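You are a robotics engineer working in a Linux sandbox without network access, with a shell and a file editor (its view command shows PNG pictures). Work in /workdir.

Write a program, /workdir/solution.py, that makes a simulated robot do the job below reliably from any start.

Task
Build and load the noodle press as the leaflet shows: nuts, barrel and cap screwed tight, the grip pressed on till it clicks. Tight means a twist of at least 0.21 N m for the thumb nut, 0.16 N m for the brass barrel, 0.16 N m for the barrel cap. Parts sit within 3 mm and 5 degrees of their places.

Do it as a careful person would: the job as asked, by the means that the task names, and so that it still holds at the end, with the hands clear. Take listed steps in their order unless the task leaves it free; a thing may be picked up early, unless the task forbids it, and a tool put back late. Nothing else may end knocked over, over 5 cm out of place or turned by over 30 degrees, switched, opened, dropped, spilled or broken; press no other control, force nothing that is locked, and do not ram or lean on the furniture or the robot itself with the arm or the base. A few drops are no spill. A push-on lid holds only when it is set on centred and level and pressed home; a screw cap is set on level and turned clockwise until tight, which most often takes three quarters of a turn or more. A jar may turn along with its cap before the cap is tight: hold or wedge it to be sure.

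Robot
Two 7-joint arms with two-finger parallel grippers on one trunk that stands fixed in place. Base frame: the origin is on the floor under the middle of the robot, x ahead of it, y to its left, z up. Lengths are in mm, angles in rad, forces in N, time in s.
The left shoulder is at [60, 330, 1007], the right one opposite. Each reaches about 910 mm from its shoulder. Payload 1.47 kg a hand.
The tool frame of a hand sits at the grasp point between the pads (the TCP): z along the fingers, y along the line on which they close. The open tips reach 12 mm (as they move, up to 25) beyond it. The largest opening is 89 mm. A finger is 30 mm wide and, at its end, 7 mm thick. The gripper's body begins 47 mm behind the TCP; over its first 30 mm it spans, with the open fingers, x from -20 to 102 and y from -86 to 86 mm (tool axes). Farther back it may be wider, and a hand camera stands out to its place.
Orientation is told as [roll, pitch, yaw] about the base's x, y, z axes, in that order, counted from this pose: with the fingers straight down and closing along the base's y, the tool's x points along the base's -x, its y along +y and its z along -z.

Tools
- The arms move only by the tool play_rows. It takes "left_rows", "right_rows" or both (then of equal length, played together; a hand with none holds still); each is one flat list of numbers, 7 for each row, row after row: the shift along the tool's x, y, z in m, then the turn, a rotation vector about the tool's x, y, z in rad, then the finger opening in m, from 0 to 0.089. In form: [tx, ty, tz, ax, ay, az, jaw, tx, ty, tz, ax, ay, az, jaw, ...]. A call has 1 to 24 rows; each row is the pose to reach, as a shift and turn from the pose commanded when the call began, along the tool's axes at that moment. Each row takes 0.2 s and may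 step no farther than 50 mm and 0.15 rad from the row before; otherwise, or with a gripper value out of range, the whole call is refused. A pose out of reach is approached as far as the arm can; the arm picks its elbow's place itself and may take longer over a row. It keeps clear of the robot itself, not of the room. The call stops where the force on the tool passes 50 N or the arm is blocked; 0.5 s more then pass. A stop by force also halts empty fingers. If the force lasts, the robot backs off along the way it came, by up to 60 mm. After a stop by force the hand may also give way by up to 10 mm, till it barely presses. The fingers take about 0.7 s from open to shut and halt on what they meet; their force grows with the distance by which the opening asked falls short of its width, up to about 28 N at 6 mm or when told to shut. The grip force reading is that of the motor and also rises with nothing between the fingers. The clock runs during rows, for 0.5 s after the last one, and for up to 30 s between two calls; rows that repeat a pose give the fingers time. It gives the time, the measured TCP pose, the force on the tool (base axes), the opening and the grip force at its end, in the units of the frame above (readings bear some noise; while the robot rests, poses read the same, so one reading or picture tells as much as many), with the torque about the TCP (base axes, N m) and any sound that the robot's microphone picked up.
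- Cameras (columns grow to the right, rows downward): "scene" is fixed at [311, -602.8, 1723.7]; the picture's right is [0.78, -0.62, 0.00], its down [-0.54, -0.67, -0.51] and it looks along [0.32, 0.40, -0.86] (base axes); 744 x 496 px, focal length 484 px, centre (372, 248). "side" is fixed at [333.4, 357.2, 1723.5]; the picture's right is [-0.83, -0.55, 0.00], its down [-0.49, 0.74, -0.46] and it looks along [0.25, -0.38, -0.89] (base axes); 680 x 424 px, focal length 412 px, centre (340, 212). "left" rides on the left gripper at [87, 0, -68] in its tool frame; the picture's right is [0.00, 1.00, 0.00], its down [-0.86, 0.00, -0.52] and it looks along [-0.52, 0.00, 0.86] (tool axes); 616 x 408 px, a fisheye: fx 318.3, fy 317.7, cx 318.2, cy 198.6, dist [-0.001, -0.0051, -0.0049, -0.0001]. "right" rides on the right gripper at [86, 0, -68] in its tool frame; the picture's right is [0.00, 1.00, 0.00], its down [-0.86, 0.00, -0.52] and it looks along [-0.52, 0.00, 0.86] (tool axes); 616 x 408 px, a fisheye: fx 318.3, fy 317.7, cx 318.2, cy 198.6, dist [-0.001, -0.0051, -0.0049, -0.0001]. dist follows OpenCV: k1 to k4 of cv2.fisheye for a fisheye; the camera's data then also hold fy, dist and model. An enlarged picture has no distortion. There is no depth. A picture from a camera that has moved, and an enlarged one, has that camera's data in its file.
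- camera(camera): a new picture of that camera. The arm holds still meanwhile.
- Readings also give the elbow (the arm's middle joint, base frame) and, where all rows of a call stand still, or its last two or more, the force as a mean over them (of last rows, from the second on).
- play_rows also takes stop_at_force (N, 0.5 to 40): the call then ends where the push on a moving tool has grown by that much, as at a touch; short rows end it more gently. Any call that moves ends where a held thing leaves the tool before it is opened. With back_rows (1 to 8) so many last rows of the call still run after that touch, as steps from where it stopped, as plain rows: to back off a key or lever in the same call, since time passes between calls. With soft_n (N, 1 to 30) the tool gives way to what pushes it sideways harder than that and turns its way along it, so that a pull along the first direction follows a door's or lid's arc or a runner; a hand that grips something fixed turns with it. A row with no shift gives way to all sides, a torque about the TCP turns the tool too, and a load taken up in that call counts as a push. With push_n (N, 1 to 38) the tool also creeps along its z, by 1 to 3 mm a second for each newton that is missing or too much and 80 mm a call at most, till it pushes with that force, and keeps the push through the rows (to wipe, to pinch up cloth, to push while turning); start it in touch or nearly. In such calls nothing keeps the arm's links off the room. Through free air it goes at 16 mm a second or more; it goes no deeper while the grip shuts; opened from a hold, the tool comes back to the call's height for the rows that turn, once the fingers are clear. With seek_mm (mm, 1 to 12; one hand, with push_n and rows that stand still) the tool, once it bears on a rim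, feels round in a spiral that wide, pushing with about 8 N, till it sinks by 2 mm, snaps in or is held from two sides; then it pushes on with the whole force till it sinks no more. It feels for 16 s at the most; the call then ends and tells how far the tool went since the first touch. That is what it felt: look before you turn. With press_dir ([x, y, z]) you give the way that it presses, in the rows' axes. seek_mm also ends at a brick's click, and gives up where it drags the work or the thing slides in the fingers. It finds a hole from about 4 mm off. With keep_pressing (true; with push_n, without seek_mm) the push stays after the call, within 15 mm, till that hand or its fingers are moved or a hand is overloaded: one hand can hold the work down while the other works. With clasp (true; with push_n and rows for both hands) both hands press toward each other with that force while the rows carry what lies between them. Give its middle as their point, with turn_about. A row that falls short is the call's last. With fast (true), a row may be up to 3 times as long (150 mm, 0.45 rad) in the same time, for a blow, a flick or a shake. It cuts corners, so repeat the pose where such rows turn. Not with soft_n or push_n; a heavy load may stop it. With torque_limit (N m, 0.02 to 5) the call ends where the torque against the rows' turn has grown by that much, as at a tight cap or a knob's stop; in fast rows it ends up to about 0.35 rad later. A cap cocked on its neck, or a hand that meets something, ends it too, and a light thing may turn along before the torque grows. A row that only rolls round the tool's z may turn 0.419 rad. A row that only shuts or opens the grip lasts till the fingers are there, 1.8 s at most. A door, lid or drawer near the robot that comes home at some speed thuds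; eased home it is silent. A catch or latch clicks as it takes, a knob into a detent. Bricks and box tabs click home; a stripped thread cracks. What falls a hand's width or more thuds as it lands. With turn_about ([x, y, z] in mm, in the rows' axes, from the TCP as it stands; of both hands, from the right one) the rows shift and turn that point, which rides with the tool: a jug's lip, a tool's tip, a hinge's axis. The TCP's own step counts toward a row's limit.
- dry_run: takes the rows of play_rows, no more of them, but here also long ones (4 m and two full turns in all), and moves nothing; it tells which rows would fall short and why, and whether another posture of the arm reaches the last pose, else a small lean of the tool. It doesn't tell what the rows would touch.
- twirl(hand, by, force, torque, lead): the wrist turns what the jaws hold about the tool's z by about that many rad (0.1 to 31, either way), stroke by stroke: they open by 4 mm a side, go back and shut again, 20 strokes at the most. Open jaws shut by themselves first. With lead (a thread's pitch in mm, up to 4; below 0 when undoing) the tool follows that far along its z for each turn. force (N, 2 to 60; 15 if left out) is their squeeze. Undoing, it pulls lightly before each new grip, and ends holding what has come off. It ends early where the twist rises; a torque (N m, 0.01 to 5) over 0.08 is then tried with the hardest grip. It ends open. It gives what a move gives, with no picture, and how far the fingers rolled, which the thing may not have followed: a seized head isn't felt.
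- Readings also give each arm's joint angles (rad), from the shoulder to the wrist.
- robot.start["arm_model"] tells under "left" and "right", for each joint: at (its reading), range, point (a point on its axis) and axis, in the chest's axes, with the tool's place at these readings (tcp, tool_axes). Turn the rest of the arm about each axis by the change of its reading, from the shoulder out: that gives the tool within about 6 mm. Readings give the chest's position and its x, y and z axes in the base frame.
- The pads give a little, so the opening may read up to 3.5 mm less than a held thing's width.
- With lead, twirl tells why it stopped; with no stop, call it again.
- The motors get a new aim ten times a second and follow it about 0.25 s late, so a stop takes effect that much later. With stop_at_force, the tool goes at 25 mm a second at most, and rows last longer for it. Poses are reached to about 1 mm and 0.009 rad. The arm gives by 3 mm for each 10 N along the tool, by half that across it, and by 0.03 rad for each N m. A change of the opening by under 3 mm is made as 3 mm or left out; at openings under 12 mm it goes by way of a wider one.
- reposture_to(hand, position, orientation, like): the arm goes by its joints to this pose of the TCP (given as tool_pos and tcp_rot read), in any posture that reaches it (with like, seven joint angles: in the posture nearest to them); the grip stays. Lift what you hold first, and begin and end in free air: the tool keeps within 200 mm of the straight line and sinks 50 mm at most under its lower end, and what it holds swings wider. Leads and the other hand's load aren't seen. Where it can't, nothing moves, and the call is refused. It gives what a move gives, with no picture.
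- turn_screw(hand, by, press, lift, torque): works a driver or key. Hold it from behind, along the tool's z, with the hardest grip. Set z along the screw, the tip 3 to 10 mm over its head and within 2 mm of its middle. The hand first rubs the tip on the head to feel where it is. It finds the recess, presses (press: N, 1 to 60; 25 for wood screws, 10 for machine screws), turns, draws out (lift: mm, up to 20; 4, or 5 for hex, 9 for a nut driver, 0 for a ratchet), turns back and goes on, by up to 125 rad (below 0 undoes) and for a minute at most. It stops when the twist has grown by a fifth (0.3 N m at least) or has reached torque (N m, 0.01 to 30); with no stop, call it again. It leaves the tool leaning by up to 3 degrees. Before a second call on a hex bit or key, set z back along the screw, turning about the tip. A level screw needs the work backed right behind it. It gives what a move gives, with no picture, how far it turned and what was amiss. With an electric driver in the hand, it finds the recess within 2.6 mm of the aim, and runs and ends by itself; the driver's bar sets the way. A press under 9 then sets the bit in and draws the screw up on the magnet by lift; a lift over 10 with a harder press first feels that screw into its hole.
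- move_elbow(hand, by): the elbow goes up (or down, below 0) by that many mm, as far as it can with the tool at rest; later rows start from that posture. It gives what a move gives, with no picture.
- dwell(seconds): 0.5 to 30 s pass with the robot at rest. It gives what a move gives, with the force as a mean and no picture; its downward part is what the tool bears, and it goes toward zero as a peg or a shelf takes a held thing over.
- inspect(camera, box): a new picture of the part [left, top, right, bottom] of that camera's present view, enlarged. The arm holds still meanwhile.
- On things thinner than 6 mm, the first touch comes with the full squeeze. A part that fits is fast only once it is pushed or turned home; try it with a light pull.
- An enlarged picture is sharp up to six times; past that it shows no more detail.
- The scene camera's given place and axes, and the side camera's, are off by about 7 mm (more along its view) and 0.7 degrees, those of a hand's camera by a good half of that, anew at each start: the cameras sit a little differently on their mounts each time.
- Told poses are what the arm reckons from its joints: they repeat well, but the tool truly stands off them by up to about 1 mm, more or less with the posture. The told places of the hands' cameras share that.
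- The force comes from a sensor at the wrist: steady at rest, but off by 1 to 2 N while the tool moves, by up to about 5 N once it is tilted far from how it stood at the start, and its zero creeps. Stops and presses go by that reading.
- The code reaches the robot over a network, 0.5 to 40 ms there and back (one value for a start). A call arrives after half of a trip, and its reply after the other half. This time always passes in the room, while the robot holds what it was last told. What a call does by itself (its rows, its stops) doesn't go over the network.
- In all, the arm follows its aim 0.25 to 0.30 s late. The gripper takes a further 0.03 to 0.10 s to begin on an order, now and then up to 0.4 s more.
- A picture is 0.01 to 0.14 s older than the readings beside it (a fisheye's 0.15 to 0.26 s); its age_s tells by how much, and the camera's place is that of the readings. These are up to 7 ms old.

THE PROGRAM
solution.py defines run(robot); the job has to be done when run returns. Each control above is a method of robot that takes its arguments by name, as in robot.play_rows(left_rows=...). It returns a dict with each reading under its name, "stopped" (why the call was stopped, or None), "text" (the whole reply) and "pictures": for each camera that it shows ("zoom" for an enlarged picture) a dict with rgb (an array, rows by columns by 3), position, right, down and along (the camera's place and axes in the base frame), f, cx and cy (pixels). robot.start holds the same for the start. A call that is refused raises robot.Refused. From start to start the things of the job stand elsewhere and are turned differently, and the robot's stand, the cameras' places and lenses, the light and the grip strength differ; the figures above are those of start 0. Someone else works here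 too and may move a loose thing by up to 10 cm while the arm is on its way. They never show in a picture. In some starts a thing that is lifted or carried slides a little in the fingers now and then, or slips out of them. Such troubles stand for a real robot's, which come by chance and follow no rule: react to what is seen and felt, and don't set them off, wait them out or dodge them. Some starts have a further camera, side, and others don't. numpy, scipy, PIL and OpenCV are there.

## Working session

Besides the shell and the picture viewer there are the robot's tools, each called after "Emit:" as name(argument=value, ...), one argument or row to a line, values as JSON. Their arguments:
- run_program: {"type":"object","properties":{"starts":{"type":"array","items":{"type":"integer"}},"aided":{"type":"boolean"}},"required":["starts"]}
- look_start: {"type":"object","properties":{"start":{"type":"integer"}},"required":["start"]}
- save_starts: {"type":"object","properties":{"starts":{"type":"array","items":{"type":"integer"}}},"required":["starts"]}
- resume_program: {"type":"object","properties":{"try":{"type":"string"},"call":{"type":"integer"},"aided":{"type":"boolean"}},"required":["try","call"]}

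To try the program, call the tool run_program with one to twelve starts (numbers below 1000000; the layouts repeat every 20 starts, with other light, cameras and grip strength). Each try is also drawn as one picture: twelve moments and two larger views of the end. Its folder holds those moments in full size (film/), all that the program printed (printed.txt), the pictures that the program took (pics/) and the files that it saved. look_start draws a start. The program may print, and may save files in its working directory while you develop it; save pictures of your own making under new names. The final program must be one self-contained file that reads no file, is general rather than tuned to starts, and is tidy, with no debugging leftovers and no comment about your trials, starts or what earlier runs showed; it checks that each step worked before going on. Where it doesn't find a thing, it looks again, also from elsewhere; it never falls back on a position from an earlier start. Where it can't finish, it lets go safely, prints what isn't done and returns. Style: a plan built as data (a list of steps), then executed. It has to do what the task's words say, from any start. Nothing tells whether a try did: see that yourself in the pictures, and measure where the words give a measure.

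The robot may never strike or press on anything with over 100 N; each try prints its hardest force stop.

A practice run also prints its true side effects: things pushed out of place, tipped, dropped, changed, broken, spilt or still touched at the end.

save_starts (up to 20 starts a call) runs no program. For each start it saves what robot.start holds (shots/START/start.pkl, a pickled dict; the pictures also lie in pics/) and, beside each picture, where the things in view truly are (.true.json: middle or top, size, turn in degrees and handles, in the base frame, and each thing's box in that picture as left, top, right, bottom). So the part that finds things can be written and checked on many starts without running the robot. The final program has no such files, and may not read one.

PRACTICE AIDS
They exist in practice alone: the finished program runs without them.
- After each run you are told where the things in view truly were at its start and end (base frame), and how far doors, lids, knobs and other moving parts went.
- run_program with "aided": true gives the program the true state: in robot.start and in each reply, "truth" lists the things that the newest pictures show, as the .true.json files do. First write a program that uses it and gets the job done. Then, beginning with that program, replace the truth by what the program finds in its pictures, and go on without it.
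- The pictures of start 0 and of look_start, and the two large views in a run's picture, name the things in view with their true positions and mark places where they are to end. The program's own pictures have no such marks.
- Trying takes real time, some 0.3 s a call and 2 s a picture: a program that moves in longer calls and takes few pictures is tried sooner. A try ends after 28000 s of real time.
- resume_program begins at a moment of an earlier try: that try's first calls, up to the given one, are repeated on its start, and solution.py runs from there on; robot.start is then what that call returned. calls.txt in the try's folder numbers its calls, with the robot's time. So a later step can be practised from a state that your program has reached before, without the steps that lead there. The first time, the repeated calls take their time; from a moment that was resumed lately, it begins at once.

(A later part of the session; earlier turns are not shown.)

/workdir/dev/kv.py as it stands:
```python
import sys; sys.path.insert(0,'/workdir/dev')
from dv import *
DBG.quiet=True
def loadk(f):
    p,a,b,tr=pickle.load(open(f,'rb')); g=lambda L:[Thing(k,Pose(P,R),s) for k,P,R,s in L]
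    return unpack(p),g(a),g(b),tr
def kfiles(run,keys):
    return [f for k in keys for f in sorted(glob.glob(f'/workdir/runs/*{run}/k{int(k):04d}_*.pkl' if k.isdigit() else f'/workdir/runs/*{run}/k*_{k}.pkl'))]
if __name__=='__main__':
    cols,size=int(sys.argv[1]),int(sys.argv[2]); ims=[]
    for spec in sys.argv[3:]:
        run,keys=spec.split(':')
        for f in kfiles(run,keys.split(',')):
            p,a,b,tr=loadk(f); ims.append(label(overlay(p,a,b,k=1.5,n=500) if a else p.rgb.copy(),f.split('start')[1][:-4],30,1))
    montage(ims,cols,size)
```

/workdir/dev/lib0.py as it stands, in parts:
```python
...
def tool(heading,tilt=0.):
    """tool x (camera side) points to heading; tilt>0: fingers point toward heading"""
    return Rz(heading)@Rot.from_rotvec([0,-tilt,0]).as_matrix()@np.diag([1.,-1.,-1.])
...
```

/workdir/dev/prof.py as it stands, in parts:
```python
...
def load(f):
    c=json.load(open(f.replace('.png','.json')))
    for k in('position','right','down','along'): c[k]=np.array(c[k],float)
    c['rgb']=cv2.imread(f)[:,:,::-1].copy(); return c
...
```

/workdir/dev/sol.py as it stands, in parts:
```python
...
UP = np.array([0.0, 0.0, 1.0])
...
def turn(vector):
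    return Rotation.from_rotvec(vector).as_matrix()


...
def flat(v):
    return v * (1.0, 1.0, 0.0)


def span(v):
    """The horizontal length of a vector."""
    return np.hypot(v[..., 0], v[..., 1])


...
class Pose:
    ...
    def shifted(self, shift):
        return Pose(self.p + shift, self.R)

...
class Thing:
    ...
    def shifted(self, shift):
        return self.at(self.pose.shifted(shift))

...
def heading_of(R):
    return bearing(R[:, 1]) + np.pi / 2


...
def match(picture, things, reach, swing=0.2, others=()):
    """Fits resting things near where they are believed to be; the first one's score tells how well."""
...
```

```bash
cd /workdir; cat src/d_arm.py dev/dbg.py dev/dg.py dev/chk.py dev/ed.py
```

```text
# ---------------------------------------------------------------- arms

OPEN = 89.0
PALM = 47.0
WRIST_BACK, WRIST_ASIDE = 247.0, 76.0
UPPER_ARM, FOREARM, FOREARM_KINK = 297.7, 351.2, 0.222
STRETCH = 642.0
SWING = rad(150)
FINGERS_DOWN = np.diag([-1.0, 1.0, -1.0])

Posture = namedtuple("Posture", "wrist elbow bend")


def fingertip(gap):
    """How far the fingertips stand beyond the TCP at this opening."""
    return np.sqrt(55.0 ** 2 - (gap / 2 - 8.9) ** 2) - 30.0


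def hand_axes(heading, tilt=0.0):
    """Tool axes with the camera toward the heading and the fingers tilted from straight down toward it."""
    return turn(UP * heading) @ turn([0, -tilt, 0]) @ np.diag([1.0, -1.0, -1.0])


def heading_of(R):
    return bearing(R[:, 1]) + np.pi / 2


def tilt_of(R):
    return np.arctan2(R[2, 0], -R[2, 2])


def hand_boxes(gap):
    """The hand as boxes (low corner, high corner) in tool axes; the last two are the camera and its bracket."""
    side, tip = gap / 2, fingertip(gap)
    finger = [((-15.5, side, tip - 39), (15.5, side + 7.5, tip)),
              ((-8, side + 7, tip - 39), (8, side + 14, tip - 8)),
              ((-14, side + 2, tip - 53), (14, side + 17, tip - 39)),
              ((-14, 14, -PALM), (14, side + 34, tip - 53)),
              ((-7, 50, -75), (7, 55 + 0.7 * side, -33 - 0.25 * side))]
    other = [((a[0], -b[1], a[2]), (b[0], -a[1], b[2])) for a, b in finger]
    body = [((-22, -52, -80), (32, 52, -PALM)), ((-38, -51, -150), (38, 51, -80)),
            ((-57, -28, -121), (-32, 28, -78)), ((36, -6, -127), (85, 6, -88)), ((74, -14, -99), (110, 14, -62))]
    return np.array(finger + other + body, float)


def hand_corners(pose, gap):
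    return pose.outer(hand_boxes(gap)[:, list(itertools.product((0, 1), repeat=3)), np.arange(3)])


class Link:
    """The line to the robot, with its newest readings."""

    def __init__(self, robot):
        self.robot = robot
        self.readings = robot.start

    def call(self, name, **arguments):
        try:
            reply = getattr(self.robot, name)(**arguments)
        except self.robot.Refused as refusal:
            raise Trouble(f"{name} was refused: {refusal}") from None
        if "time_s" in reply and "left_tool_pos" in reply:
            self.readings = reply
        trace_call(self, name, arguments, reply)  # DEBUG
        return reply

    def zoom(self, camera, lens, points, aspect=1.0):
        """An enlarged picture of the part of a camera's view that holds the points."""
        pixels = lens.project(points)
        if not lens.shows(pixels).any():
            raise Trouble(f"the place is out of the {camera} camera's view")
        low, high = np.maximum(pixels.min(0), 0), np.minimum(pixels.max(0), lens.size)
        half = np.array([aspect, 1.0]) * max(*((high - low) / (aspect, 1.0)), lens.size[0] / 6 / aspect) / 2
        half = np.minimum(half, lens.size / 2)
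        middle = np.clip((low + high) / 2, half, lens.size - half)
        box = [int(round(v)) for v in (*(middle - half), *(middle + half))]
        return Picture(self.call("inspect", camera=camera, box=box)["pictures"]["zoom"])

    def view(self, camera):
        return Picture(self.call("camera", camera=camera)["pictures"][camera])

    def mosaic(self, camera, points, times=3):
        """A fixed camera's view, enlarged tile by tile wherever it shows some of the points."""
        whole = self.view(camera)
        rgb = cv2.resize(whole.rgb, None, fx=times, fy=times, interpolation=cv2.INTER_CUBIC)
        large = Picture({**whole.data, "rgb": rgb, **{key: whole.data[key] * times for key in ("f", "cx", "cy")}})
        pixels = whole.project(points)
        for cell in np.unique((pixels[whole.shows(pixels)] * times // whole.size).astype(int), axis=0):
            (left, top), (right, bottom) = cell * whole.size // times, -(-(cell + 1) * whole.size // times)
            box = [int(v) for v in (left, top, right, bottom)]
            tile = Picture(self.call("inspect", camera=camera, box=box)["pictures"]["zoom"])
            grid = np.dstack(np.meshgrid(np.arange(left * times, right * times), np.arange(top * times, bottom * times)))
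            source = np.clip((grid - large.centre) / large.focal * tile.focal + tile.centre, 0, tile.size - 1)
            coarse = rgb[top * times:bottom * times, left * times:right * times]
            coarse[:] = exposed_like(sample(tile.rgb, source), coarse)
        return large


class Arm:
    """One arm with its gripper and its camera."""

    def __init__(self, link, side):
        self.link, self.side = link, side
        start = link.robot.start
        model = start["arm_model"][side]
        self.shoulder = np.array(start["chest position"]) + np.array(model["point"][0]) @ np.array(start["chest axes"])
        self.roll_sign = np.sign(model["axis"][6][2])
        self.lens = Picture(start["pictures"][side])
        self.mount = self.pose.inverse() @ self.lens.pose
        self.mount_error = None
        self.jaw = self.gap
        self.held = None
        self.hold = None
        self.parked = False

    def reading(self, name):
        return np.array(self.link.readings[f"{self.side}_{name}"], float)

    @property
    def pose(self):
        axes = Rotation.from_euler("xyz", self.reading("tcp_rot")).as_matrix() @ FINGERS_DOWN
        return Pose(self.reading("tool_pos"), axes)

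    @property
    def gap(self):
        return float(self.reading("finger_gap"))

    @property
    def force(self):
        return self.reading("ft_force")

    def twist(self, point):
        """The torque on the tool about the vertical through a point."""
        return self.reading("torque")[2] + np.cross(self.pose.p - point, self.force)[2] / 1000

    def azimuth(self, point):
        return bearing(point - self.shoulder)

    @lru_cache(maxsize=64)
    def posture(self, pose):
        """The wrist, the elbow and the wrist's bend at this pose in the plain posture, with the elbow on top."""
        along = pose.R[:, 2]
        back = pose.p - WRIST_BACK * along
        outward = forearm = flat(back - self.shoulder)
        for _ in range(2):
            offset = unit(forearm - (forearm @ along) * along)
            sign = np.sign(offset @ outward)
            wrist = back - WRIST_ASIDE * sign * offset
            length = np.linalg.norm(wrist - self.shoulder)
            line = (wrist - self.shoulder) / length
            over = unit(UP - line[2] * line)
            reach = (length ** 2 + UPPER_ARM ** 2 - FOREARM ** 2) / (2 * length)
            rise = np.sqrt(max(UPPER_ARM ** 2 - reach ** 2, 0))
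            dip = np.arcsin(rise / FOREARM) + FOREARM_KINK
            forearm = np.cos(dip) * line - np.sin(dip) * over
        return Posture(wrist, self.shoulder + reach * line + rise * over, sign * np.arccos(forearm @ along))

    def contorted(self):
        """Whether the arm has drifted far from its plain posture."""
        drift = np.linalg.norm(self.reading("elbow") - self.posture(self.pose).elbow)
        return drift > 170 or max(abs(self.reading("joint angles")[[0, 2, 4]])) > 2.0

    def lift_elbow(self):
        """Brings an elbow that has sunk back on top, so that the forearm is where the planning takes it to be."""
        sunk = self.posture(self.pose).elbow[2] - self.reading("elbow")[2]
        if sunk > 15:
            with suppress(Trouble):
                self.link.call("move_elbow", hand=self.side, by=float(sunk))

    def slack(self, pose):
        """How much farther the arm could stretch at this pose."""
        return STRETCH - np.linalg.norm(self.posture(pose).wrist - self.shoulder)

    def swing(self, pose):
        """The hand's heading, counted from the way the arm points."""
        return wrap(heading_of(pose.R) - self.azimuth(pose.p - WRIST_BACK * pose.R[:, 2]))

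    def reaches(self, pose):
        swing = SWING if abs(tilt_of(pose.R)) < rad(12) else rad(115)
        return self.slack(pose) > 0 and span(self.posture(pose).wrist - self.shoulder) > 190 and abs(self.swing(pose)) < swing

    def polar(self, pose, present=False):
        """A pose as azimuth, radius, height, heading counted from the azimuth, and tilt."""
        azimuth = self.azimuth(pose.p)
        near = self.roll_sign * self.reading("joint angles")[6] if present else self.swing(pose)
        heading = near + wrap(heading_of(pose.R) - azimuth - near)
        return np.array([azimuth, span(pose.p - self.shoulder), pose.p[2], heading, tilt_of(pose.R)])

    def from_polar(self, polar):
        """The inverse of polar(), drawn in toward the shoulder as far as the reach demands."""
        azimuth, radius, height, heading, tilt = polar
        pose = Pose(flat(self.shoulder) + radius * level(azimuth) + UP * height, hand_axes(azimuth + heading, tilt))
        for _ in range(3):
            pose = pose.shifted(min(self.slack(pose) + 2, 0) * level(azimuth))
        return pose

    def play(self, poses, jaw=None, **options):
        """Plays tool poses as rows; gives the reply of the last call."""
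        self.jaw = self.jaw if jaw is None else float(np.clip(jaw, 0, OPEN))
        self.parked = False
        for first in range(0, len(poses), 24):
            chunk, origin, rows = poses[first:first + 24], self.pose.inverse(), []
            for pose in chunk:
                step = origin @ pose
                rows += [*(step.p / 1000), *turn_vector(step.R), self.jaw / 1000]
            reply = self.link.call("play_rows", **{f"{self.side}_rows": [round(float(v), 7) for v in rows]}, **options)
            if reply["stopped"]:
                break
        return reply

    def follow(self, way, speed=200.0, jaw=None, still=0, **options):
        """Moves along the poses of a way, easing in and out, and then stands still for some rows."""
        way, sweep_of_row = [self.pose, *way], 0.35 if options.get("fast") else 0.14
        cost = [max(np.linalg.norm(b.p - a.p) / (0.2 * speed), np.linalg.norm(turn_vector(a.R.T @ b.R)) / sweep_of_row, 1e-6)
                for a, b in zip(way, way[1:])]
        marks = np.r_[0, np.cumsum(cost)]
        ramp = [0.25, 0.6] if speed > 60 else []
        steps = ramp + [1.0] * max(int(np.ceil(marks[-1] - 2 * sum(ramp))), 0 if ramp else 1) + ramp[::-1]
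        poses = []
        for at in np.interp(np.cumsum(steps) / sum(steps) * marks[-1], marks, np.arange(len(way))):
            index = min(int(at), len(way) - 2)
            a, b, share = way[index], way[index + 1], at - index
            poses.append(Pose(a.p + share * (b.p - a.p), a.R @ turn(share * turn_vector(a.R.T @ b.R))))
        return self.play(poses + poses[-1:] * still, jaw, **options)

    def go(self, *way, speed=200.0, jaw=None, **options):
        """Moves through free air and makes sure that the hand got there."""
        for poses in (way, way[-1:]):
            stopped = self.follow(poses, speed, jaw, still=2, **options)["stopped"]
            miss = way[-1].inverse() @ self.pose
            miss = max(np.linalg.norm(miss.p), 150 * np.linalg.norm(turn_vector(miss.R)))
            if miss < 5 and not stopped:
                return
            note("  missed", (way[-1].inverse() @ self.pose).p, turn_vector((way[-1].inverse() @ self.pose).R), stopped, self.force)  # DEBUG
            if stopped or miss > 25:
                break
        raise Trouble(f"the {self.side} arm did not arrive: {stopped or 'it fell short'}")

    def go_exactly(self, pose):
        """Comes down to a pose in a wary move and short ones that take out its miss."""
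        self.go(pose.raised(4), speed=25, stop_at_force=5)
        self.go(pose.raised(2), speed=25)
        if span(self.pose.p - pose.p) > 0.3:
            self.go(pose, speed=25)

    def rest(self, rows=2, jaw=None):
        return self.play([self.pose] * rows, jaw)

    def camera_at(self, pose):
        """The hand camera's projection with the tool at this pose."""
        self.lens.pose = pose @ (self.mount_error or Pose(np.zeros(3))) @ self.mount
        return self.lens

    def look(self, points=None, margin=0.0):
        """A picture from the hand camera; with points, an enlarged one of them and a margin round them."""
        tool = self.pose
        if points is None:
            picture = self.link.view(self.side)
        else:
            lens = self.camera_at(tool)
            spread = margin * np.vstack([lens.pose.R.T[:2], -lens.pose.R.T[:2]])
            picture = self.link.zoom(self.side, lens, np.reshape(points[:, None] + spread, (-1, 3)))
        picture.tool, picture.gap = Pose(picture.pose.p - tool.R @ self.mount.p, tool.R), self.gap
        picture.close_up = points is not None
        if self.mount_error:
            picture.remount(self.mount_error)
        return picture

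    def lowest(self, pose, gap):
        """The height of the lowest point of the hand and its load."""
        return min([hand_corners(pose, gap)[..., 2].min(), *(thing.bottom for thing in self.carried(pose))])

    def carried(self, pose=None):
        """What the hand holds, as a list, with the tool where it is or at another pose."""
        return [self.held.at((pose or self.pose) @ self.hold)] if self.held else []


import pickle,time,sys
np.set_printoptions(precision=2,suppress=True,linewidth=200,legacy='1.25')
class DBG: calls=0; extra=0; t=0; truth={}; file=None; pics=0; quiet=False
def note(*a):
    if DBG.quiet: return
    DBG.file=DBG.file or open('log.txt','w')
    print(f'[{DBG.calls} {DBG.t:.0f}s]',*a,file=DBG.file,flush=True)
def trace_call(link,name,args,reply):
    DBG.calls+=1; DBG.t=link.readings.get('time_s',0)
    if reply.get('pictures'): DBG.pics+=1
    if reply.get('truth'): DBG.truth=reply['truth']
    extra=[l for l in reply['text'].split('\n') if l.strip() and not l.startswith(('left','right','time_s','chest','truth'))]
    extra=[l for l in extra if 'changed by as much as was asked' not in l and 'stops so far' not in l]
    if name not in('camera','inspect') and (extra or name!='play_rows'): note('   >',name,' | '.join(extra)[:400])
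NAMES={'base':'press base','cup':'catching cup','yoke':'press yoke','leg':'press leg','die':'noodle die','dough':'dough roll','plunger':'press plunger','nut':'thumb nut','barrel':'brass barrel','cap':'barrel cap','grip':'plunger grip','rack':'peg board'}
def truly(thing):
    L=[t for t in DBG.truth if t['name']==NAMES[thing.kind]]
    if not L: return ''
    t=min(L,key=lambda t:np.linalg.norm(t['centre']-thing.middle)); c=np.array(t['centre'])
    if thing.kind=='yoke': c=c-18*level(rad(t['yaw']+90))
    return f"(belief-truth {(thing.middle-c).round(1)} z{t['foot_top_z']} yaw {t['yaw']} tilt {t['tilt']})"
def pack(pic):
    d=dict(pic.data); d['rgb']=cv2.imencode('.png',pic.rgb)[1]
    return dict(data=d,pose=(pic.pose.p,pic.pose.R),tool=pic.tool and (pic.tool.p,pic.tool.R),gap=pic.gap)
def keep(tag,pic,things,others=()):
    if DBG.quiet: return
    f=lambda L:[(t.kind,t.pose.p,t.pose.R,t.score) for t in L]
    pickle.dump((pack(pic),f(things),f(others),DBG.truth),open(f'k{DBG.calls:04d}_{tag}.pkl','wb'))
def checkpoint(B):
    S=B.scene; P=lambda p:p and (p.p,p.R)
    pickle.dump((S.table.__dict__|{'leaflet':P(S.table.leaflet)},[[(t.kind,t.pose.p,t.pose.R) for t in L] for L in(S.press,S.loose)],[P(a.mount_error) for a in B.arms],DBG.calls),open(f'state{len(S.press)-1:02d}_{DBG.calls}.pkl','wb'))
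    note('==== step',len(S.press)-1)
def restore(robot,blob):
    for c in ('left','right','scene'):
        if c not in robot.start.setdefault('pictures',{}): robot.start['pictures'][c]=robot.camera(camera=c)['pictures'][c]; DBG.extra+=1
    T,(press,loose),errs,DBG.calls=pickle.loads(blob); B=Builder(robot); S=B.scene; DBG.calls+=DBG.extra
    S.table.__dict__.update(T|{'leaflet':T['leaflet'] and Pose(*T['leaflet'])})
    S.press,S.loose=[[Thing(k,Pose(p,R)) for k,p,R in L] for L in(press,loose)]
    for a,e in zip(B.arms,errs): a.mount_error=e and Pose(*e)
    return B
from kv import *
import re
vec=lambda s:np.array([float(x) for x in s.split()])
for f in sorted(glob.glob('/workdir/runs/*/log.txt')):
    run=f.split('/')[-2]
    if int(run[:3])<int(sys.argv[1]): continue
    for l in open(f):
        if m:=re.search(r'  hold dough gap (\S+) .*belief-truth \[(.*?)\].*tilt (\d+)',l): hold=vec(m[2]); tl=m[3]
        if m:=re.search(r'\]   rests at \[(.*?)\]',l): rest=vec(m[1]); pr=press
        if m:=re.search(r'  press \[.*?\] \S+ (\S+) .*belief-truth \[(.*?)\]',l): press=vec(m[2]); yaw=rad(float(m[1])+90)
        if m:=re.search(r'\[(\d+) .*confirm dough \[(.*?)\] .*belief-truth \[(.*?)\]',l):
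            p,a,b,tr=loadk(f'/workdir/runs/{run}/k{int(m[1]):04d}_confirm.pkl'); H=turn(UP*heading_of(p.tool.R))
            T={t['name']:np.array(t['centre']) for t in tr}
            aim=turn(UP*yaw)@rest+pr-hold; fin=T['dough roll']-T['brass barrel']
            print(run,'tilt',round(np.degrees(tilt_of(p.tool.R))),tl,'z',round(rest[2]),'aim',(aim@H)[:2].round(1),'final',(fin@H)[:2].round(1),round(span(fin),1),'seen',(np.r_[vec(m[2]),0]@H)[:2].round(1))
print([t for t in tr if t['name'] in('dough roll','brass barrel','press plunger')])
import glob,re,sys
for f in sorted(glob.glob(f'/workdir/runs/{int(sys.argv[1]):03d}_*/log.txt')):
    print('==',f.split('/')[-2]); kind=None; last=''
    for l in open(f):
        l=l.strip(); t=l.split(']')[0]+']'
        if m:=re.search(r'\] pick (\w+)',l): kind=m[1]
        if m:=re.search(r'rests at .* short (\S+)',l):
            if float(m[1])>2.5 or 'sought' in l: print('  ',t,kind,'sought' if 'sought' in l else 'stuck',m[1])
        elif 'SLID' in l or 'missed' in l or 'slide press' in l or 'blocked' in l or 'crack' in l or 'thud' in l: print('  ',l[:110])
        elif m:=re.search(r'  push .*snap \[.*, (\S+)\] \[.*, (\S+)\]',l): print('   click',m[1],m[2])
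import glob
def sub(name,old,new,count=1):
    f=glob.glob(f'/workdir/src/{name}_*.py')[0] if len(name)==1 else name; s=open(f).read()
    assert old in s,(f,old); open(f,'w').write(s.replace(old,new) if count==0 else s.replace(old,new,count))
def between(name,a,b,new):
    f=glob.glob(f'/workdir/src/{name}_*.py')[0] if len(name)==1 else name; s=open(f).read()
    i=s.index(a); j=s.index(b,i+1) if b else len(s); open(f,'w').write(s[:i]+new+s[j:])
```

```bash
cd /workdir/dev; OMP_NUM_THREADS=1 python dg.py 26; grep -n -A45 "pick dough" ../runs/030_start121/log.txt | cut -c1-220 | head -70; ls ../runs/030_start121/ | grep state
```

```text
026_start101 tilt 0 0 z 159 aim [-1.1  3. ] final [0.7 2.7] 2.8 seen [1.5 0.4]
026_start102 tilt 10 0 z 161 aim [-1.8  0.1] final [0. 0.] 0.0 seen [ 0.6 -0.5]
026_start110 tilt 0 0 z 160 aim [-0.1  0.3] final [0.6 1.9] 2.0 seen [0.3 2. ]
026_start114 tilt 0 0 z 160 aim [0.1 2.7] final [ 1.6 -1.6] 2.2 seen [ 2.6 -1.2]
026_start115 tilt 5 0 z 160 aim [0.1 0.7] final [1.  2.8] 3.0 seen [0.2 2.2]
026_start117 tilt 0 0 z 160 aim [-1.1 -1.4] final [0.9 2.7] 2.8 seen [2.4 2.8]
027_start101 tilt 0 0 z 159 aim [1.  1.1] final [0.4 1.4] 1.4 seen [0.2 0.5]
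027_start102 tilt 10 0 z 162 aim [-1.1 -0.9] final [ 0.1 -3.2] 3.2 seen [-0.4 -2.7]
027_start110 tilt 0 0 z 160 aim [1.  0.4] final [0.9 2.8] 3.0 seen [1.2 2.3]
027_start117 tilt 0 1 z 160 aim [-2.4  1.2] final [ 1.9 -2.6] 3.2 seen [ 2.3 -1.8]
030_start121 tilt 0 0 z 159 aim [ 0.1 -2.1] final [-0.7 -2.7] 2.8 seen [-0.2 -2.5]
030_start123 tilt 0 0 z 159 aim [1.2 1.8] final [ 1.4 -1.7] 2.2 seen [ 1.2 -1.9]
030_start124 tilt 5 0 z 161 aim [-0.1 -1.1] final [0.  2.2] 2.2 seen [-0.1  2.7]
030_start126 tilt 0 0 z 159 aim [-0.7 -0.8] final [-0.6  1.3] 1.4 seen [-0.5 -0. ]
030_start127 tilt 5 0 z 160 aim [0.4 0.7] final [1.1 2.8] 3.0 seen [1.1 2.7]
030_start131 tilt 0 0 z 159 aim [ 0.7 -0.9] final [0.1 2.2] 2.2 seen [-1.   2.7]
030_start132 tilt 10 1 z 161 aim [-0.2  0.6] final [-0.9  1.8] 2.0 seen [-1.5  1.6]
030_start133 tilt 25 0 z 163 aim [-0.7 -1.1] final [-2.2 -0.1] 2.2 seen [-1.8 -0.1]
030_start134 tilt 0 0 z 159 aim [ 1.1 -0.9] final [-0.9 -0.4] 1.0 seen [-0.1 -0.1]
[{'name': 'dough roll', 'centre': [487.0, -483.0, 878.0], 'size': [37.0, 37.0, 35.0], 'yaw': 79.0, 'tilt': 0, 'foot_top_z': [860.0, 895.0]}, {'name': 'press plunger', 'centre': [430.0, -795.0, 783.0], 'size': [40.0, 40.0, 87.0], 'yaw': -76.0, 'tilt': 0, 'foot_top_z': [740.0, 827.0]}, {'name': 'brass barrel', 'centre': [488.0, -483.0, 882.0], 'size': [56.0, 56.0, 75.0], 'yaw': 108.0, 'tilt': 0, 'foot_top_z': [844.0, 919.0]}]
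386:[519 954s] pick dough right cost 1 swing, tilt [30.  0.]
387-[520 959s]   travel right [ 484. -683.  884.] joints [-0.31  0.38 -0.43  1.82  0.19  0.98 -0.66] off [-0.5 -0.1  0.6]
388-[521 959s]   update base [ 0.7 -1.7] 0.6
389-[521 959s]   update dough [1.5 0.1] 0.85
390-[522 959s]   measure dough [-0.1  0.1] 0.88 (belief-truth [ 1.  -0.6  0.4] z[740.0, 775.0] yaw -113.0 tilt 0)
391-[523 962s]   travel right [ 485. -683.  804.] joints [-0.34  0.52 -0.39  1.88  0.26  0.8  -0.7 ] off [ 0.2 -0.2 -0.3]
392-[524 962s]   measure dough [0.3 0.1] 0.88 (belief-truth [ 1.3 -0.6  0.4] z[740.0, 775.0] yaw -113.0 tilt 0)
393-[527 967s]   grasp dough gap 33.6 grip 1.4 force [-0.3 -0.2  1.2] off [ 0.19 -0.21 -0.64]
394-[530 969s]   hold dough gap 33.6 (belief-truth [ 1.3 -0.2  0. ] z[774.0, 810.0] yaw -112.0 tilt 0)
395-[531 974s]   travel right [ 406. -494.  989.] joints [-0.12 -0.32 -0.3   2.29 -0.1   1.16  0.16] off [-0.4 -1.   0.4]
396-[532 974s]   update base [0. 1.] 0.63
397-[533 974s]   press [-0.5   0.14] 0.49 -132.4 (belief-truth [ 0.  -1.6 -0. ] z[740.0, 858.0] yaw -132.0 tilt 0)
398-[535 974s]   hold dough gap 33.6 (belief-truth [ 0.8 -0.3 -0.2] z[945.0, 980.0] yaw -132.0 tilt 0)
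399-[540 984s]   lower: above 4.0 aside [0.51 0.08] push [0.1 0.  0.1] False
400-[541 987s]   lower: above -8.2 aside [-0.09 -0.72] push [-0.1 -0.1  0.9] True
401-[541 987s]   rests at [  0.22  -0.55 158.8 ] short -8.2
402-[544 990s]   press [0.09 0.1 ] 0.47 -132.5 (belief-truth [ 0.1 -1.5 -0. ] z[740.0, 858.0] yaw -132.0 tilt 0)
403-[545 990s]   confirm dough [-1.42 -2.1 ] 0.87 (belief-truth [ 2.1  1.5 -0.7] z[860.0, 895.0] yaw -131.0 tilt 0)
404-[545 990s] ==== step 11
405-[545 990s] pick plunger right cost 0 swing, tilt [0. 0.]
406-[546 995s]   travel right [ 346. -786.  920.] joints [-0.48  0.32 -0.59  1.84  0.2   1.04 -0.14] off [ 1.2 -0.2  0.3]
407-[547 995s]   update plunger [ 0.4 -1. ] 0.74
408-[548 995s]   measure plunger [-0.   0.1] 0.74 (belief-truth [ 0.2 -1.7  0.5] z[740.0, 827.0] yaw -135.0 tilt 0)
409-[549 997s]   travel right [ 346. -787.  860.] joints [-0.5   0.4  -0.56  1.91  0.27  0.9  -0.19] off [-0.3  0.1 -0.1]
410-[550 997s]   measure plunger [-0.1  0.4] 0.78 (belief-truth [ 0.  -1.3  0.5] z[740.0, 827.0] yaw -135.0 tilt 0)
411-[552 1000s]   grasp plunger gap 10.8 grip 28.2 force [-0.3  0.   1. ] off [-0.17 -0.44 -0.21]
412-[554 1002s]   hold plunger gap 10.8 (belief-truth [ 0.2 -1.2 -0. ] z[775.0, 862.0] yaw -135.0 tilt 0)
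413-[556 1009s]   travel right [ 405. -494. 1024.] joints [-0.13 -0.34 -0.27  2.2  -0.09  1.27  0.12] off [ 0.4 -0.2 -0.1]
414-[557 1009s]   update base [-0.2 -0.3] 0.62
415-[558 1009s]   press [0.02 0.27] 0.46 -132.5 (belief-truth [-0.  -1.6 -0. ] z[740.0, 858.0] yaw -132.0 tilt 0)
416-[559 1009s]   hold plunger gap 10.8 (belief-truth [ 1.  -0.6 -0.6] z[944.0, 1031.0] yaw -105.0 tilt 0)
417-[564 1018s]   lower: above 3.6 aside [0.12 0.33] push [ 0.3  0.1 -0.2] False
418-[565 1020s]   lower: above -8.1 aside [0.22 0.53] push [ 0.1  0.  -0.2] False
419-[565 1020s]   rests at [ -0.14   0.64 158.9 ] short -8.1
420-[568 1024s]   press [ 1.08 -0.21] 0.46 -132.5 (belief-truth [ 1.1 -1.8 -0. ] z[740.0, 858.0] yaw -132.0 tilt 0)
421-[569 1024s]   confirm plunger [-1.39  0.23] 0.73 (belief-truth [ 2.1 -0.8 -0.5] z[895.0, 982.0] yaw -106.0 tilt 0)
422-[569 1024s] ==== step 12
423-[569 1024s] pick cap right cost 14 swing, tilt [0. 0.]
424-[571 1031s]    > move_elbow 
425-[571 1031s]   travel right [  47. -660.  870.] joints [-1.1  -0.37 -0.52  2.67 -0.25  0.82  0.2 ] off [-0.1 -0.1  0.4]
426-[572 1031s]   update cap [-0.8 -0.9] 0.76
427-[572 1031s]   update grip [-1.2 -0.5] 0.82
428-[573 1031s]   measure cap [-0.3 -0.1] 0.83 (belief-truth [-0.4 -1.   0. ] z[740.0, 756.0] yaw -152.0 tilt 0)
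429-[574 1034s]   travel right [  46. -661.  781.] joints [-1.02 -0.07 -0.61  2.74 -0.09  0.46  0.07] off [-0.8  0.5 -0.3]
430-[575 1034s]   measure cap [ 0.5 -0.2] 0.82 (belief-truth [ 0.1 -1.2  0. ] z[740.0, 756.0] yaw -152.0 tilt 0)
431-[577 1037s]   grasp cap gap 54.7 grip 27.2 force [0.3 1.5 5.1] off [ 0.48 -0.14 -0.62]
state00_30.pkl
state01_54.pkl
state02_82.pkl
state03_111.pkl
state04_140.pkl
state05_163.pkl
state06_245.pkl
state07_321.pkl
state08_402.pkl
state09_425.pkl
state10_519.pkl
state11_545.pkl
state12_569.pkl
state13_627.pkl
```

```bash
cd /workdir; cp solution.py /tmp/solution_030.py; cp -r src src_030; sed -n 536,545p runs/030_start121/calls.txt | cut -c1-260; cat > dev/rel.py <<'EOF'
import numpy as np
def show(robot,tag):
    r=robot.camera(camera='right'); T={t['name']:t for t in r['truth']}
    d,b=T['dough roll'],T['brass barrel']
    print(tag,np.array(d['centre'])-b['centre'],d['tilt'],d['foot_top_z'],r.get('right_finger_gap'),r.get('right_gripper_force'),r.get('right_tcp_rot'))
def run(robot):
    show(robot,'start')
    for jaw in JAWS:
        r=robot.play_rows(right_rows=[0,0,0,0,0,0,jaw/1000]*3); print(r['stopped'],r['right_finger_gap'],r.get('heard'))
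        show(robot,jaw)
EOF
{ cat dev/rel.py; echo "JAWS=[37.5,40.5,43.5]"; } > solution.py
```

```text
536 978.4 s play_rows
537 979.8 s play_rows
538 980.9 s play_rows
539 982.1 s play_rows
540 984.3 s play_rows
541 986.8 s play_rows
542 988.1 s play_rows
543 989.9 s play_rows
544 989.9 s inspect
545 991.1 s inspect
```

Emit:
resume_program(
  try="030_start121",
  call=541,
  aided=true,
)

```text
start 121: the program ran to its end; ended at 990 s after 7 calls; force stops 0; side effects: none; picture: runs/031_start121/film.png
truly, at the start (base frame, mm): press base middle [422.0, -503.0, 799.0], turned -131.0 degrees; catching cup middle [598.0, -573.0, 756.0], turned 46.0 degrees; press yoke middle [698.0, -447.0, 750.0], turned 149.0 degrees; press leg middle [704.0, -201.0, 787.0], turned -132.0 degrees; press leg middle [741.0, -234.0, 787.0], turned -132.0 degrees; press leg middle [779.0, -267.0, 787.0], turned -132.0 degrees; noodle die middle [567.0, -303.0, 748.0], turned -176.0 degrees; dough roll middle [484.0, -682.0, 757.0], turned -113.0 degrees; press plunger middle [346.0, -785.0, 783.0], turned -135.0 degrees; thumb nut middle [549.0, -399.0, 748.0], turned 56.0 degrees; thumb nut middle [458.0, -321.0, 748.0], turned -163.0 degrees; thumb nut middle [623.0, -170.0, 748.0], turned -30.0 degrees; brass barrel middle [323.0, -669.0, 767.0], turned 12.0 degrees; barrel cap middle [46.0, -660.0, 748.0], turned -152.0 degrees; plunger grip middle [135.0, -760.0, 755.0], turned -110.0 degrees
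truly, at the end (base frame, mm): press base middle [422.0, -501.0, 799.0], turned -132.0 degrees; catching cup middle [421.0, -502.0, 772.0], turned 77.0 degrees; press yoke middle [405.0, -507.0, 841.0], turned 107.0 degrees; press leg middle [437.0, -431.0, 793.0], turned -120.0 degrees; press leg middle [474.0, -550.0, 793.0], turned -127.0 degrees; press leg middle [354.0, -524.0, 793.0], turned -172.0 degrees; noodle die middle [422.0, -503.0, 852.0], turned 154.0 degrees; dough roll middle [420.0, -503.0, 878.0], turned -133.0 degrees; press plunger middle [346.0, -785.0, 783.0], turned -135.0 degrees; thumb nut middle [437.0, -431.0, 852.0], turned 32.0 degrees; thumb nut middle [475.0, -550.0, 852.0], turned 157.0 degrees; thumb nut middle [353.0, -523.0, 852.0], turned -93.0 degrees; brass barrel middle [422.0, -502.0, 882.0], turned -153.0 degrees; barrel cap middle [46.0, -660.0, 748.0], turned -152.0 degrees; plunger grip middle [135.0, -760.0, 755.0], turned -110.0 degrees; noodle press leaflet middle [765.0, -678.0, 873.0], turned -136.0 degrees
start [-1. -1. 35.] 0 [899.0, 934.0] None None None
None 37.7 None
37.5 [-2. -1. -4.] 0 [860.0, 895.0] None None None
None 40.3 None
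40.5 [-2. -1. -4.] 0 [860.0, 895.0] None None None
None 43.7 None
43.5 [-2. -1. -4.] 0 [860.0, 895.0] None None None
```

```bash
cd /workdir; python - <<'EOF'
import glob,json,collections
c=collections.Counter()
for f in glob.glob('shots/*/pics/*scene.true.json'):
    d=json.load(open(f)); L=d if isinstance(d,list) else d.get('things',d)
    for t in L:
        if t['name']=='dough roll': c[tuple(t['size'])]+=1
print(c)
EOF
for r in 030_start127 027_start110 027_start117; do grep -B4 "confirm dough" runs/$r/log.txt | cut -c1-150; grep "pick dough" runs/$r/log.txt; done
```

```text
Counter({(37.0, 37.0, 35.0): 20})
[630 1126s]   lower: above 3.4 aside [ 0.35 -0.57] push [-0.2  0.3  0.2] False
[631 1129s]   lower: above -7.2 aside [-0.05  0.43] push [-0.1  0.1  2.6] False
[631 1129s]   rests at [  0.2    0.32 159.81] short -7.2
[634 1132s]   press [ 0.11 -0.16] 0.45 -96.5 (belief-truth [0.3 0.9 0. ] z[740.0, 858.0] yaw -96.0 tilt 0)
[635 1132s]   confirm dough [0.11 2.9 ] 0.86 (belief-truth [ 0.3 -2.1 -0.7] z[860.0, 895.0] yaw -96.0 tilt 0)
[609 1096s] pick dough right cost 5 swing, tilt [0. 5.]
[665 1158s]   lower: above 4.2 aside [ 0.13 -0.34] push [ 0.3  0.2 -0.3] False
[666 1160s]   lower: above -7.5 aside [0.33 0.16] push [0.4 0.3 0.2] False
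[666 1160s]   rests at [  0.5    0.21 159.5 ] short -7.5
[669 1163s]   press [ 0.06 -0.13] 0.56 -89.7 (belief-truth [0.6 0.3 0. ] z[740.0, 858.0] yaw -90.0 tilt 0)
[670 1163s]   confirm dough [0.39 2.53] 0.92 (belief-truth [ 0.6 -2.7 -0.7] z[860.0, 895.0] yaw -130.0 tilt 0)
[643 1127s] pick dough right cost 0 swing, tilt [0. 0.]
[559 968s]   lower: above 3.9 aside [-0.05 -0.95] push [0.1 0.1 0.1] False
[560 971s]   lower: above -7.3 aside [-0.35  0.55] push [-0.3 -1.   1.4] False
[560 971s]   rests at [ -0.64   0.25 159.7 ] short -7.3
[563 974s]   press [-0.09 -0.09] 0.52 -139.3 (belief-truth [-1.3  0.5 -0. ] z[740.0, 858.0] yaw -139.0 tilt 0)
[564 974s]   confirm dough [ 1.61 -2.41] 0.86 (belief-truth [-2.3  2.5 -0.7] z[860.0, 895.0] yaw 14.0 tilt 0)
[537 937s] pick dough right cost 0 swing, tilt [0. 0.]
```

Emit:
resume_program(
  try="030_start127",
  call=631,
  aided=true,
)

```text
start 127: the program ran to its end; ended at 1133 s after 7 calls; force stops 0; side effects: none; picture: runs/032_start127/film.png
truly, at the start (base frame, mm): press base middle [691.0, -55.0, 799.0], turned -96.0 degrees; catching cup middle [779.0, -233.0, 756.0], turned -176.0 degrees; press yoke middle [700.0, 142.0, 750.0], turned 90.0 degrees; press leg middle [634.0, 327.0, 787.0], turned -72.0 degrees; press leg middle [682.0, 343.0, 787.0], turned -72.0 degrees; press leg middle [729.0, 359.0, 787.0], turned -72.0 degrees; noodle die middle [589.0, -279.0, 748.0], turned 76.0 degrees; dough roll middle [535.0, -114.0, 757.0], turned -91.0 degrees; press plunger middle [510.0, -353.0, 783.0], turned 178.0 degrees; thumb nut middle [594.0, 166.0, 748.0], turned 69.0 degrees; thumb nut middle [597.0, 250.0, 748.0], turned 177.0 degrees; thumb nut middle [545.0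, 70.0, 748.0], turned 37.0 degrees; brass barrel middle [739.0, -450.0, 767.0], turned 16.0 degrees; barrel cap middle [646.0, -351.0, 748.0], turned 175.0 degrees; plunger grip middle [614.0, -463.0, 755.0], turned 124.0 degrees
truly, at the end (base frame, mm): press base middle [691.0, -55.0, 799.0], turned -96.0 degrees; catching cup middle [691.0, -56.0, 772.0], turned -129.0 degrees; press yoke middle [684.0, -38.0, 841.0], turned 24.0 degrees; press leg middle [662.0, 11.0, 793.0], turned -102.0 degrees; press leg middle [648.0, -114.0, 793.0], turned -103.0 degrees; press leg middle [762.0, -62.0, 793.0], turned -144.0 degrees; noodle die middle [692.0, -55.0, 852.0], turned 93.0 degrees; dough roll middle [692.0, -52.0, 878.0], turned -89.0 degrees; press plunger middle [510.0, -353.0, 783.0], turned 178.0 degrees; thumb nut middle [662.0, 11.0, 852.0], turned 43.0 degrees; thumb nut middle [763.0, -63.0, 852.0], turned 140.0 degrees; thumb nut middle [648.0, -113.0, 852.0], turned 10.0 degrees; brass barrel middle [691.0, -55.0, 882.0], turned 177.0 degrees; barrel cap middle [646.0, -351.0, 748.0], turned 175.0 degrees; plunger grip middle [614.0, -463.0, 755.0], turned 124.0 degrees; noodle press leaflet middle [1020.0, -177.0, 873.0], turned -89.0 degrees
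start [ 0.  1. 35.] 0 [900.0, 935.0] None None None
None 38.0 None
37.5 [ 1.  3. -4.] 0 [860.0, 895.0] None None None
None 40.9 None
40.5 [ 1.  3. -4.] 0 [860.0, 895.0] None None None
None 44.1 None
43.5 [ 1.  3. -4.] 0 [860.0, 895.0] None None None
```

```bash
cd /workdir/dev; cat kv.py; OMP_NUM_THREADS=1 python kv.py 3 400 030_start127:635 027_start110:670 027_start117:564
```

```text
import sys; sys.path.insert(0,'/workdir/dev')
from dv import *
DBG.quiet=True
def loadk(f):
    p,a,b,tr=pickle.load(open(f,'rb')); g=lambda L:[Thing(k,Pose(P,R),s) for k,P,R,s in L]
    return unpack(p),g(a),g(b),tr
def kfiles(run,keys):
    return [f for k in keys for f in sorted(glob.glob(f'/workdir/runs/*{run}/k{int(k):04d}_*.pkl' if k.isdigit() else f'/workdir/runs/*{run}/k*_{k}.pkl'))]
if __name__=='__main__':
    cols,size=int(sys.argv[1]),int(sys.argv[2]); ims=[]
    for spec in sys.argv[3:]:
        run,keys=spec.split(':')
        for f in kfiles(run,keys.split(',')):
            p,a,b,tr=loadk(f); ims.append(label(overlay(p,a,b,k=1.5,n=500) if a else p.rgb.copy(),f.split('start')[1][:-4],30,1))
    montage(ims,cols,size)
```

View /tmp/a.png

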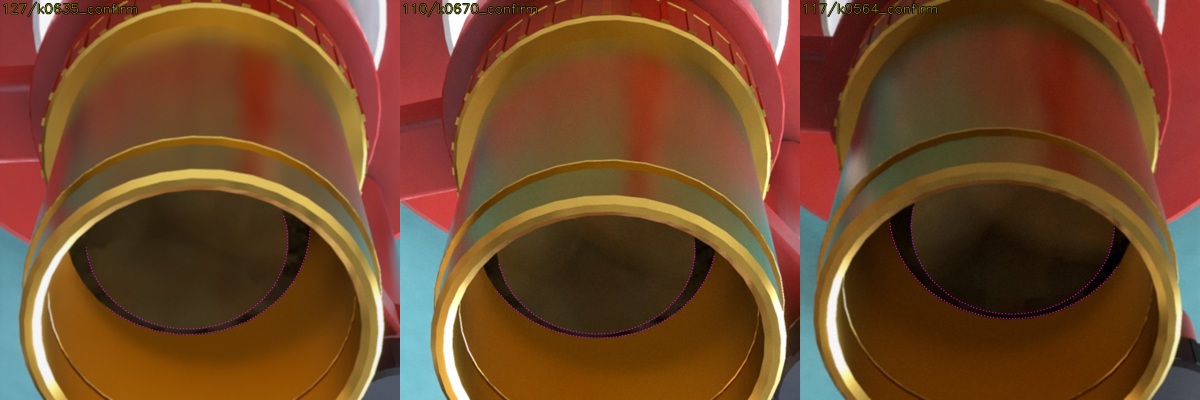

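```bash
cd /workdir; { cat dev/rel.py; echo "JAWS=[80]"; } > solution.py
```

```text
(no output)
```

Emit:
resume_program(
  try="030_start127",
  call=631,
  aided=true,
)

```text
start 127: the program ran to its end; ended at 1131 s after 3 calls; force stops 0; side effects: none; picture: runs/033_start127/film.png
truly, at the start (base frame, mm): press base middle [691.0, -55.0, 799.0], turned -96.0 degrees; catching cup middle [779.0, -233.0, 756.0], turned -176.0 degrees; press yoke middle [700.0, 142.0, 750.0], turned 90.0 degrees; press leg middle [634.0, 327.0, 787.0], turned -72.0 degrees; press leg middle [682.0, 343.0, 787.0], turned -72.0 degrees; press leg middle [729.0, 359.0, 787.0], turned -72.0 degrees; noodle die middle [589.0, -279.0, 748.0], turned 76.0 degrees; dough roll middle [535.0, -114.0, 757.0], turned -91.0 degrees; press plunger middle [510.0, -353.0, 783.0], turned 178.0 degrees; thumb nut middle [594.0, 166.0, 748.0], turned 69.0 degrees; thumb nut middle [597.0, 250.0, 748.0], turned 177.0 degrees; thumb nut middle [545.0, 70.0, 748.0], turned 37.0 degrees; brass barrel middle [739.0, -450.0, 767.0], turned 16.0 degrees; barrel cap middle [646.0, -351.0, 748.0], turned 175.0 degrees; plunger grip middle [614.0, -463.0, 755.0], turned 124.0 degrees
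truly, at the end (base frame, mm): press base middle [691.0, -55.0, 799.0], turned -96.0 degrees; catching cup middle [691.0, -56.0, 772.0], turned -129.0 degrees; press yoke middle [684.0, -38.0, 841.0], turned 24.0 degrees; press leg middle [662.0, 11.0, 793.0], turned -102.0 degrees; press leg middle [648.0, -114.0, 793.0], turned -103.0 degrees; press leg middle [762.0, -62.0, 793.0], turned -144.0 degrees; dough roll middle [691.0, -52.0, 878.0], turned -88.0 degrees; press plunger middle [510.0, -353.0, 783.0], turned 178.0 degrees; thumb nut middle [662.0, 11.0, 852.0], turned 43.0 degrees; thumb nut middle [763.0, -63.0, 852.0], turned 140.0 degrees; thumb nut middle [648.0, -113.0, 852.0], turned 10.0 degrees; brass barrel middle [691.0, -55.0, 882.0], turned 177.0 degrees; barrel cap middle [646.0, -351.0, 748.0], turned 175.0 degrees; plunger grip middle [614.0, -463.0, 755.0], turned 124.0 degrees; noodle press leaflet middle [1020.0, -177.0, 873.0], turned -89.0 degrees; peg board middle [682.0, 343.0, 754.0], turned -72.0 degrees
start [ 0.  1. 35.] 0 [900.0, 935.0] None None None
None 80.0 None
80 [ 0.  3. -4.] 0 [860.0, 895.0] None None None
```

```bash
cd /workdir/dev; cat > dg2.py <<'EOF'
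from kv import *
import re
for f in sorted(glob.glob('/workdir/runs/*/log.txt')):
    run=f.split('/')[-2]
    if int(run[:3])<int(sys.argv[1]): continue
    for l in open(f):
        if m:=re.search(r'\[(\d+) .*confirm dough \[(.*?)\]',l):
            p,a,b,tr=loadk(f'/workdir/runs/{run}/k{int(m[1]):04d}_confirm.pkl'); p.close_up=True
            H=turn(UP*heading_of(p.tool.R))
            T={t['name']:np.array(t['centre']) for t in tr}
            bar=[t for t in b if t.kind=='barrel'][0]; rest=[t for t in b if t is not bar]
            sb=match(p,[bar],4,0.05,rest)[0]
            d=a[0].shifted(flat(sb.middle-a[0].middle))
            sd=match(p,[d],4,0.05,rest+[sb])[0]
            off=sd.middle-sb.middle; fin=T['dough roll']-T['brass barrel']
            print(run,'truth',(fin@H)[:2].round(1),'rel',(off@H)[:2].round(1),round(span(off),1),'barrel',((sb.middle-bar.middle)@H)[:2].round(1),round(sb.score,2),round(sd.score,2))
EOF
OMP_NUM_THREADS=1 python dg2.py 26; ls ../runs/030_start127 | grep state11
```

```text
026_start101 truth [0.7 2.7] rel [0.3 2.4] 2.4 barrel [1.1 1.8] 0.6 0.9
026_start102 truth [0. 0.] rel [-0.9 -0.1] 0.9 barrel [ 0.3 -0.2] 0.57 0.92
026_start110 truth [0.6 1.9] rel [-0.1  2.4] 2.4 barrel [0.8 0.5] 0.63 0.91
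026_start114 truth [ 1.6 -1.6] rel [ 1.4 -0.8] 1.6 barrel [0.6 0.8] 0.59 0.88
026_start115 truth [1.  2.8] rel [-0.6  3. ] 3.0 barrel [1.  0.2] 0.6 0.86
026_start117 truth [0.9 2.7] rel [0.5 2.6] 2.7 barrel [ 0.2 -0.3] 0.56 0.89
027_start101 truth [0.4 1.4] rel [-0.3  0.4] 0.5 barrel [0.8 0.5] 0.61 0.63
027_start102 truth [ 0.1 -3.2] rel [-0.8 -2.5] 2.7 barrel [-0.1 -0.3] 0.6 0.86
027_start110 truth [0.9 2.8] rel [1.  2.2] 2.4 barrel [0.9 0.5] 0.63 0.92
027_start117 truth [ 1.9 -2.6] rel [ 1.  -2.4] 2.7 barrel [0.2 0.2] 0.52 0.86
030_start121 truth [-0.7 -2.7] rel [-1.2 -2.8] 3.1 barrel [ 0.9 -0.1] 0.56 0.85
030_start123 truth [ 1.4 -1.7] rel [ 0.4 -1.8] 1.9 barrel [0.5 0.2] 0.59 0.88
030_start124 truth [0.  2.2] rel [-0.8  2.7] 2.8 barrel [ 0.7 -0.4] 0.56 0.87
030_start126 truth [-0.6  1.3] rel [-0.9  1. ] 1.4 barrel [-1.2 -1.8] 0.61 0.93
030_start127 truth [1.1 2.8] rel [0.2 2.3] 2.3 barrel [1.1 0.9] 0.59 0.85
030_start131 truth [0.1 2.2] rel [-1.2  2.2] 2.5 barrel [ 0.1 -0. ] 0.59 0.91
030_start132 truth [-0.9  1.8] rel [-1.4  1.4] 2.0 barrel [-0.6  1.2] 0.53 0.92
030_start133 truth [-2.2 -0.1] rel [-0.8 -0.5] 1.0 barrel [-1.4 -0. ] 0.59 0.89
030_start134 truth [-0.9 -0.4] rel [-0.9 -0.1] 0.9 barrel [-0.2 -0.4] 0.59 0.91
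state11_635.pkl
```

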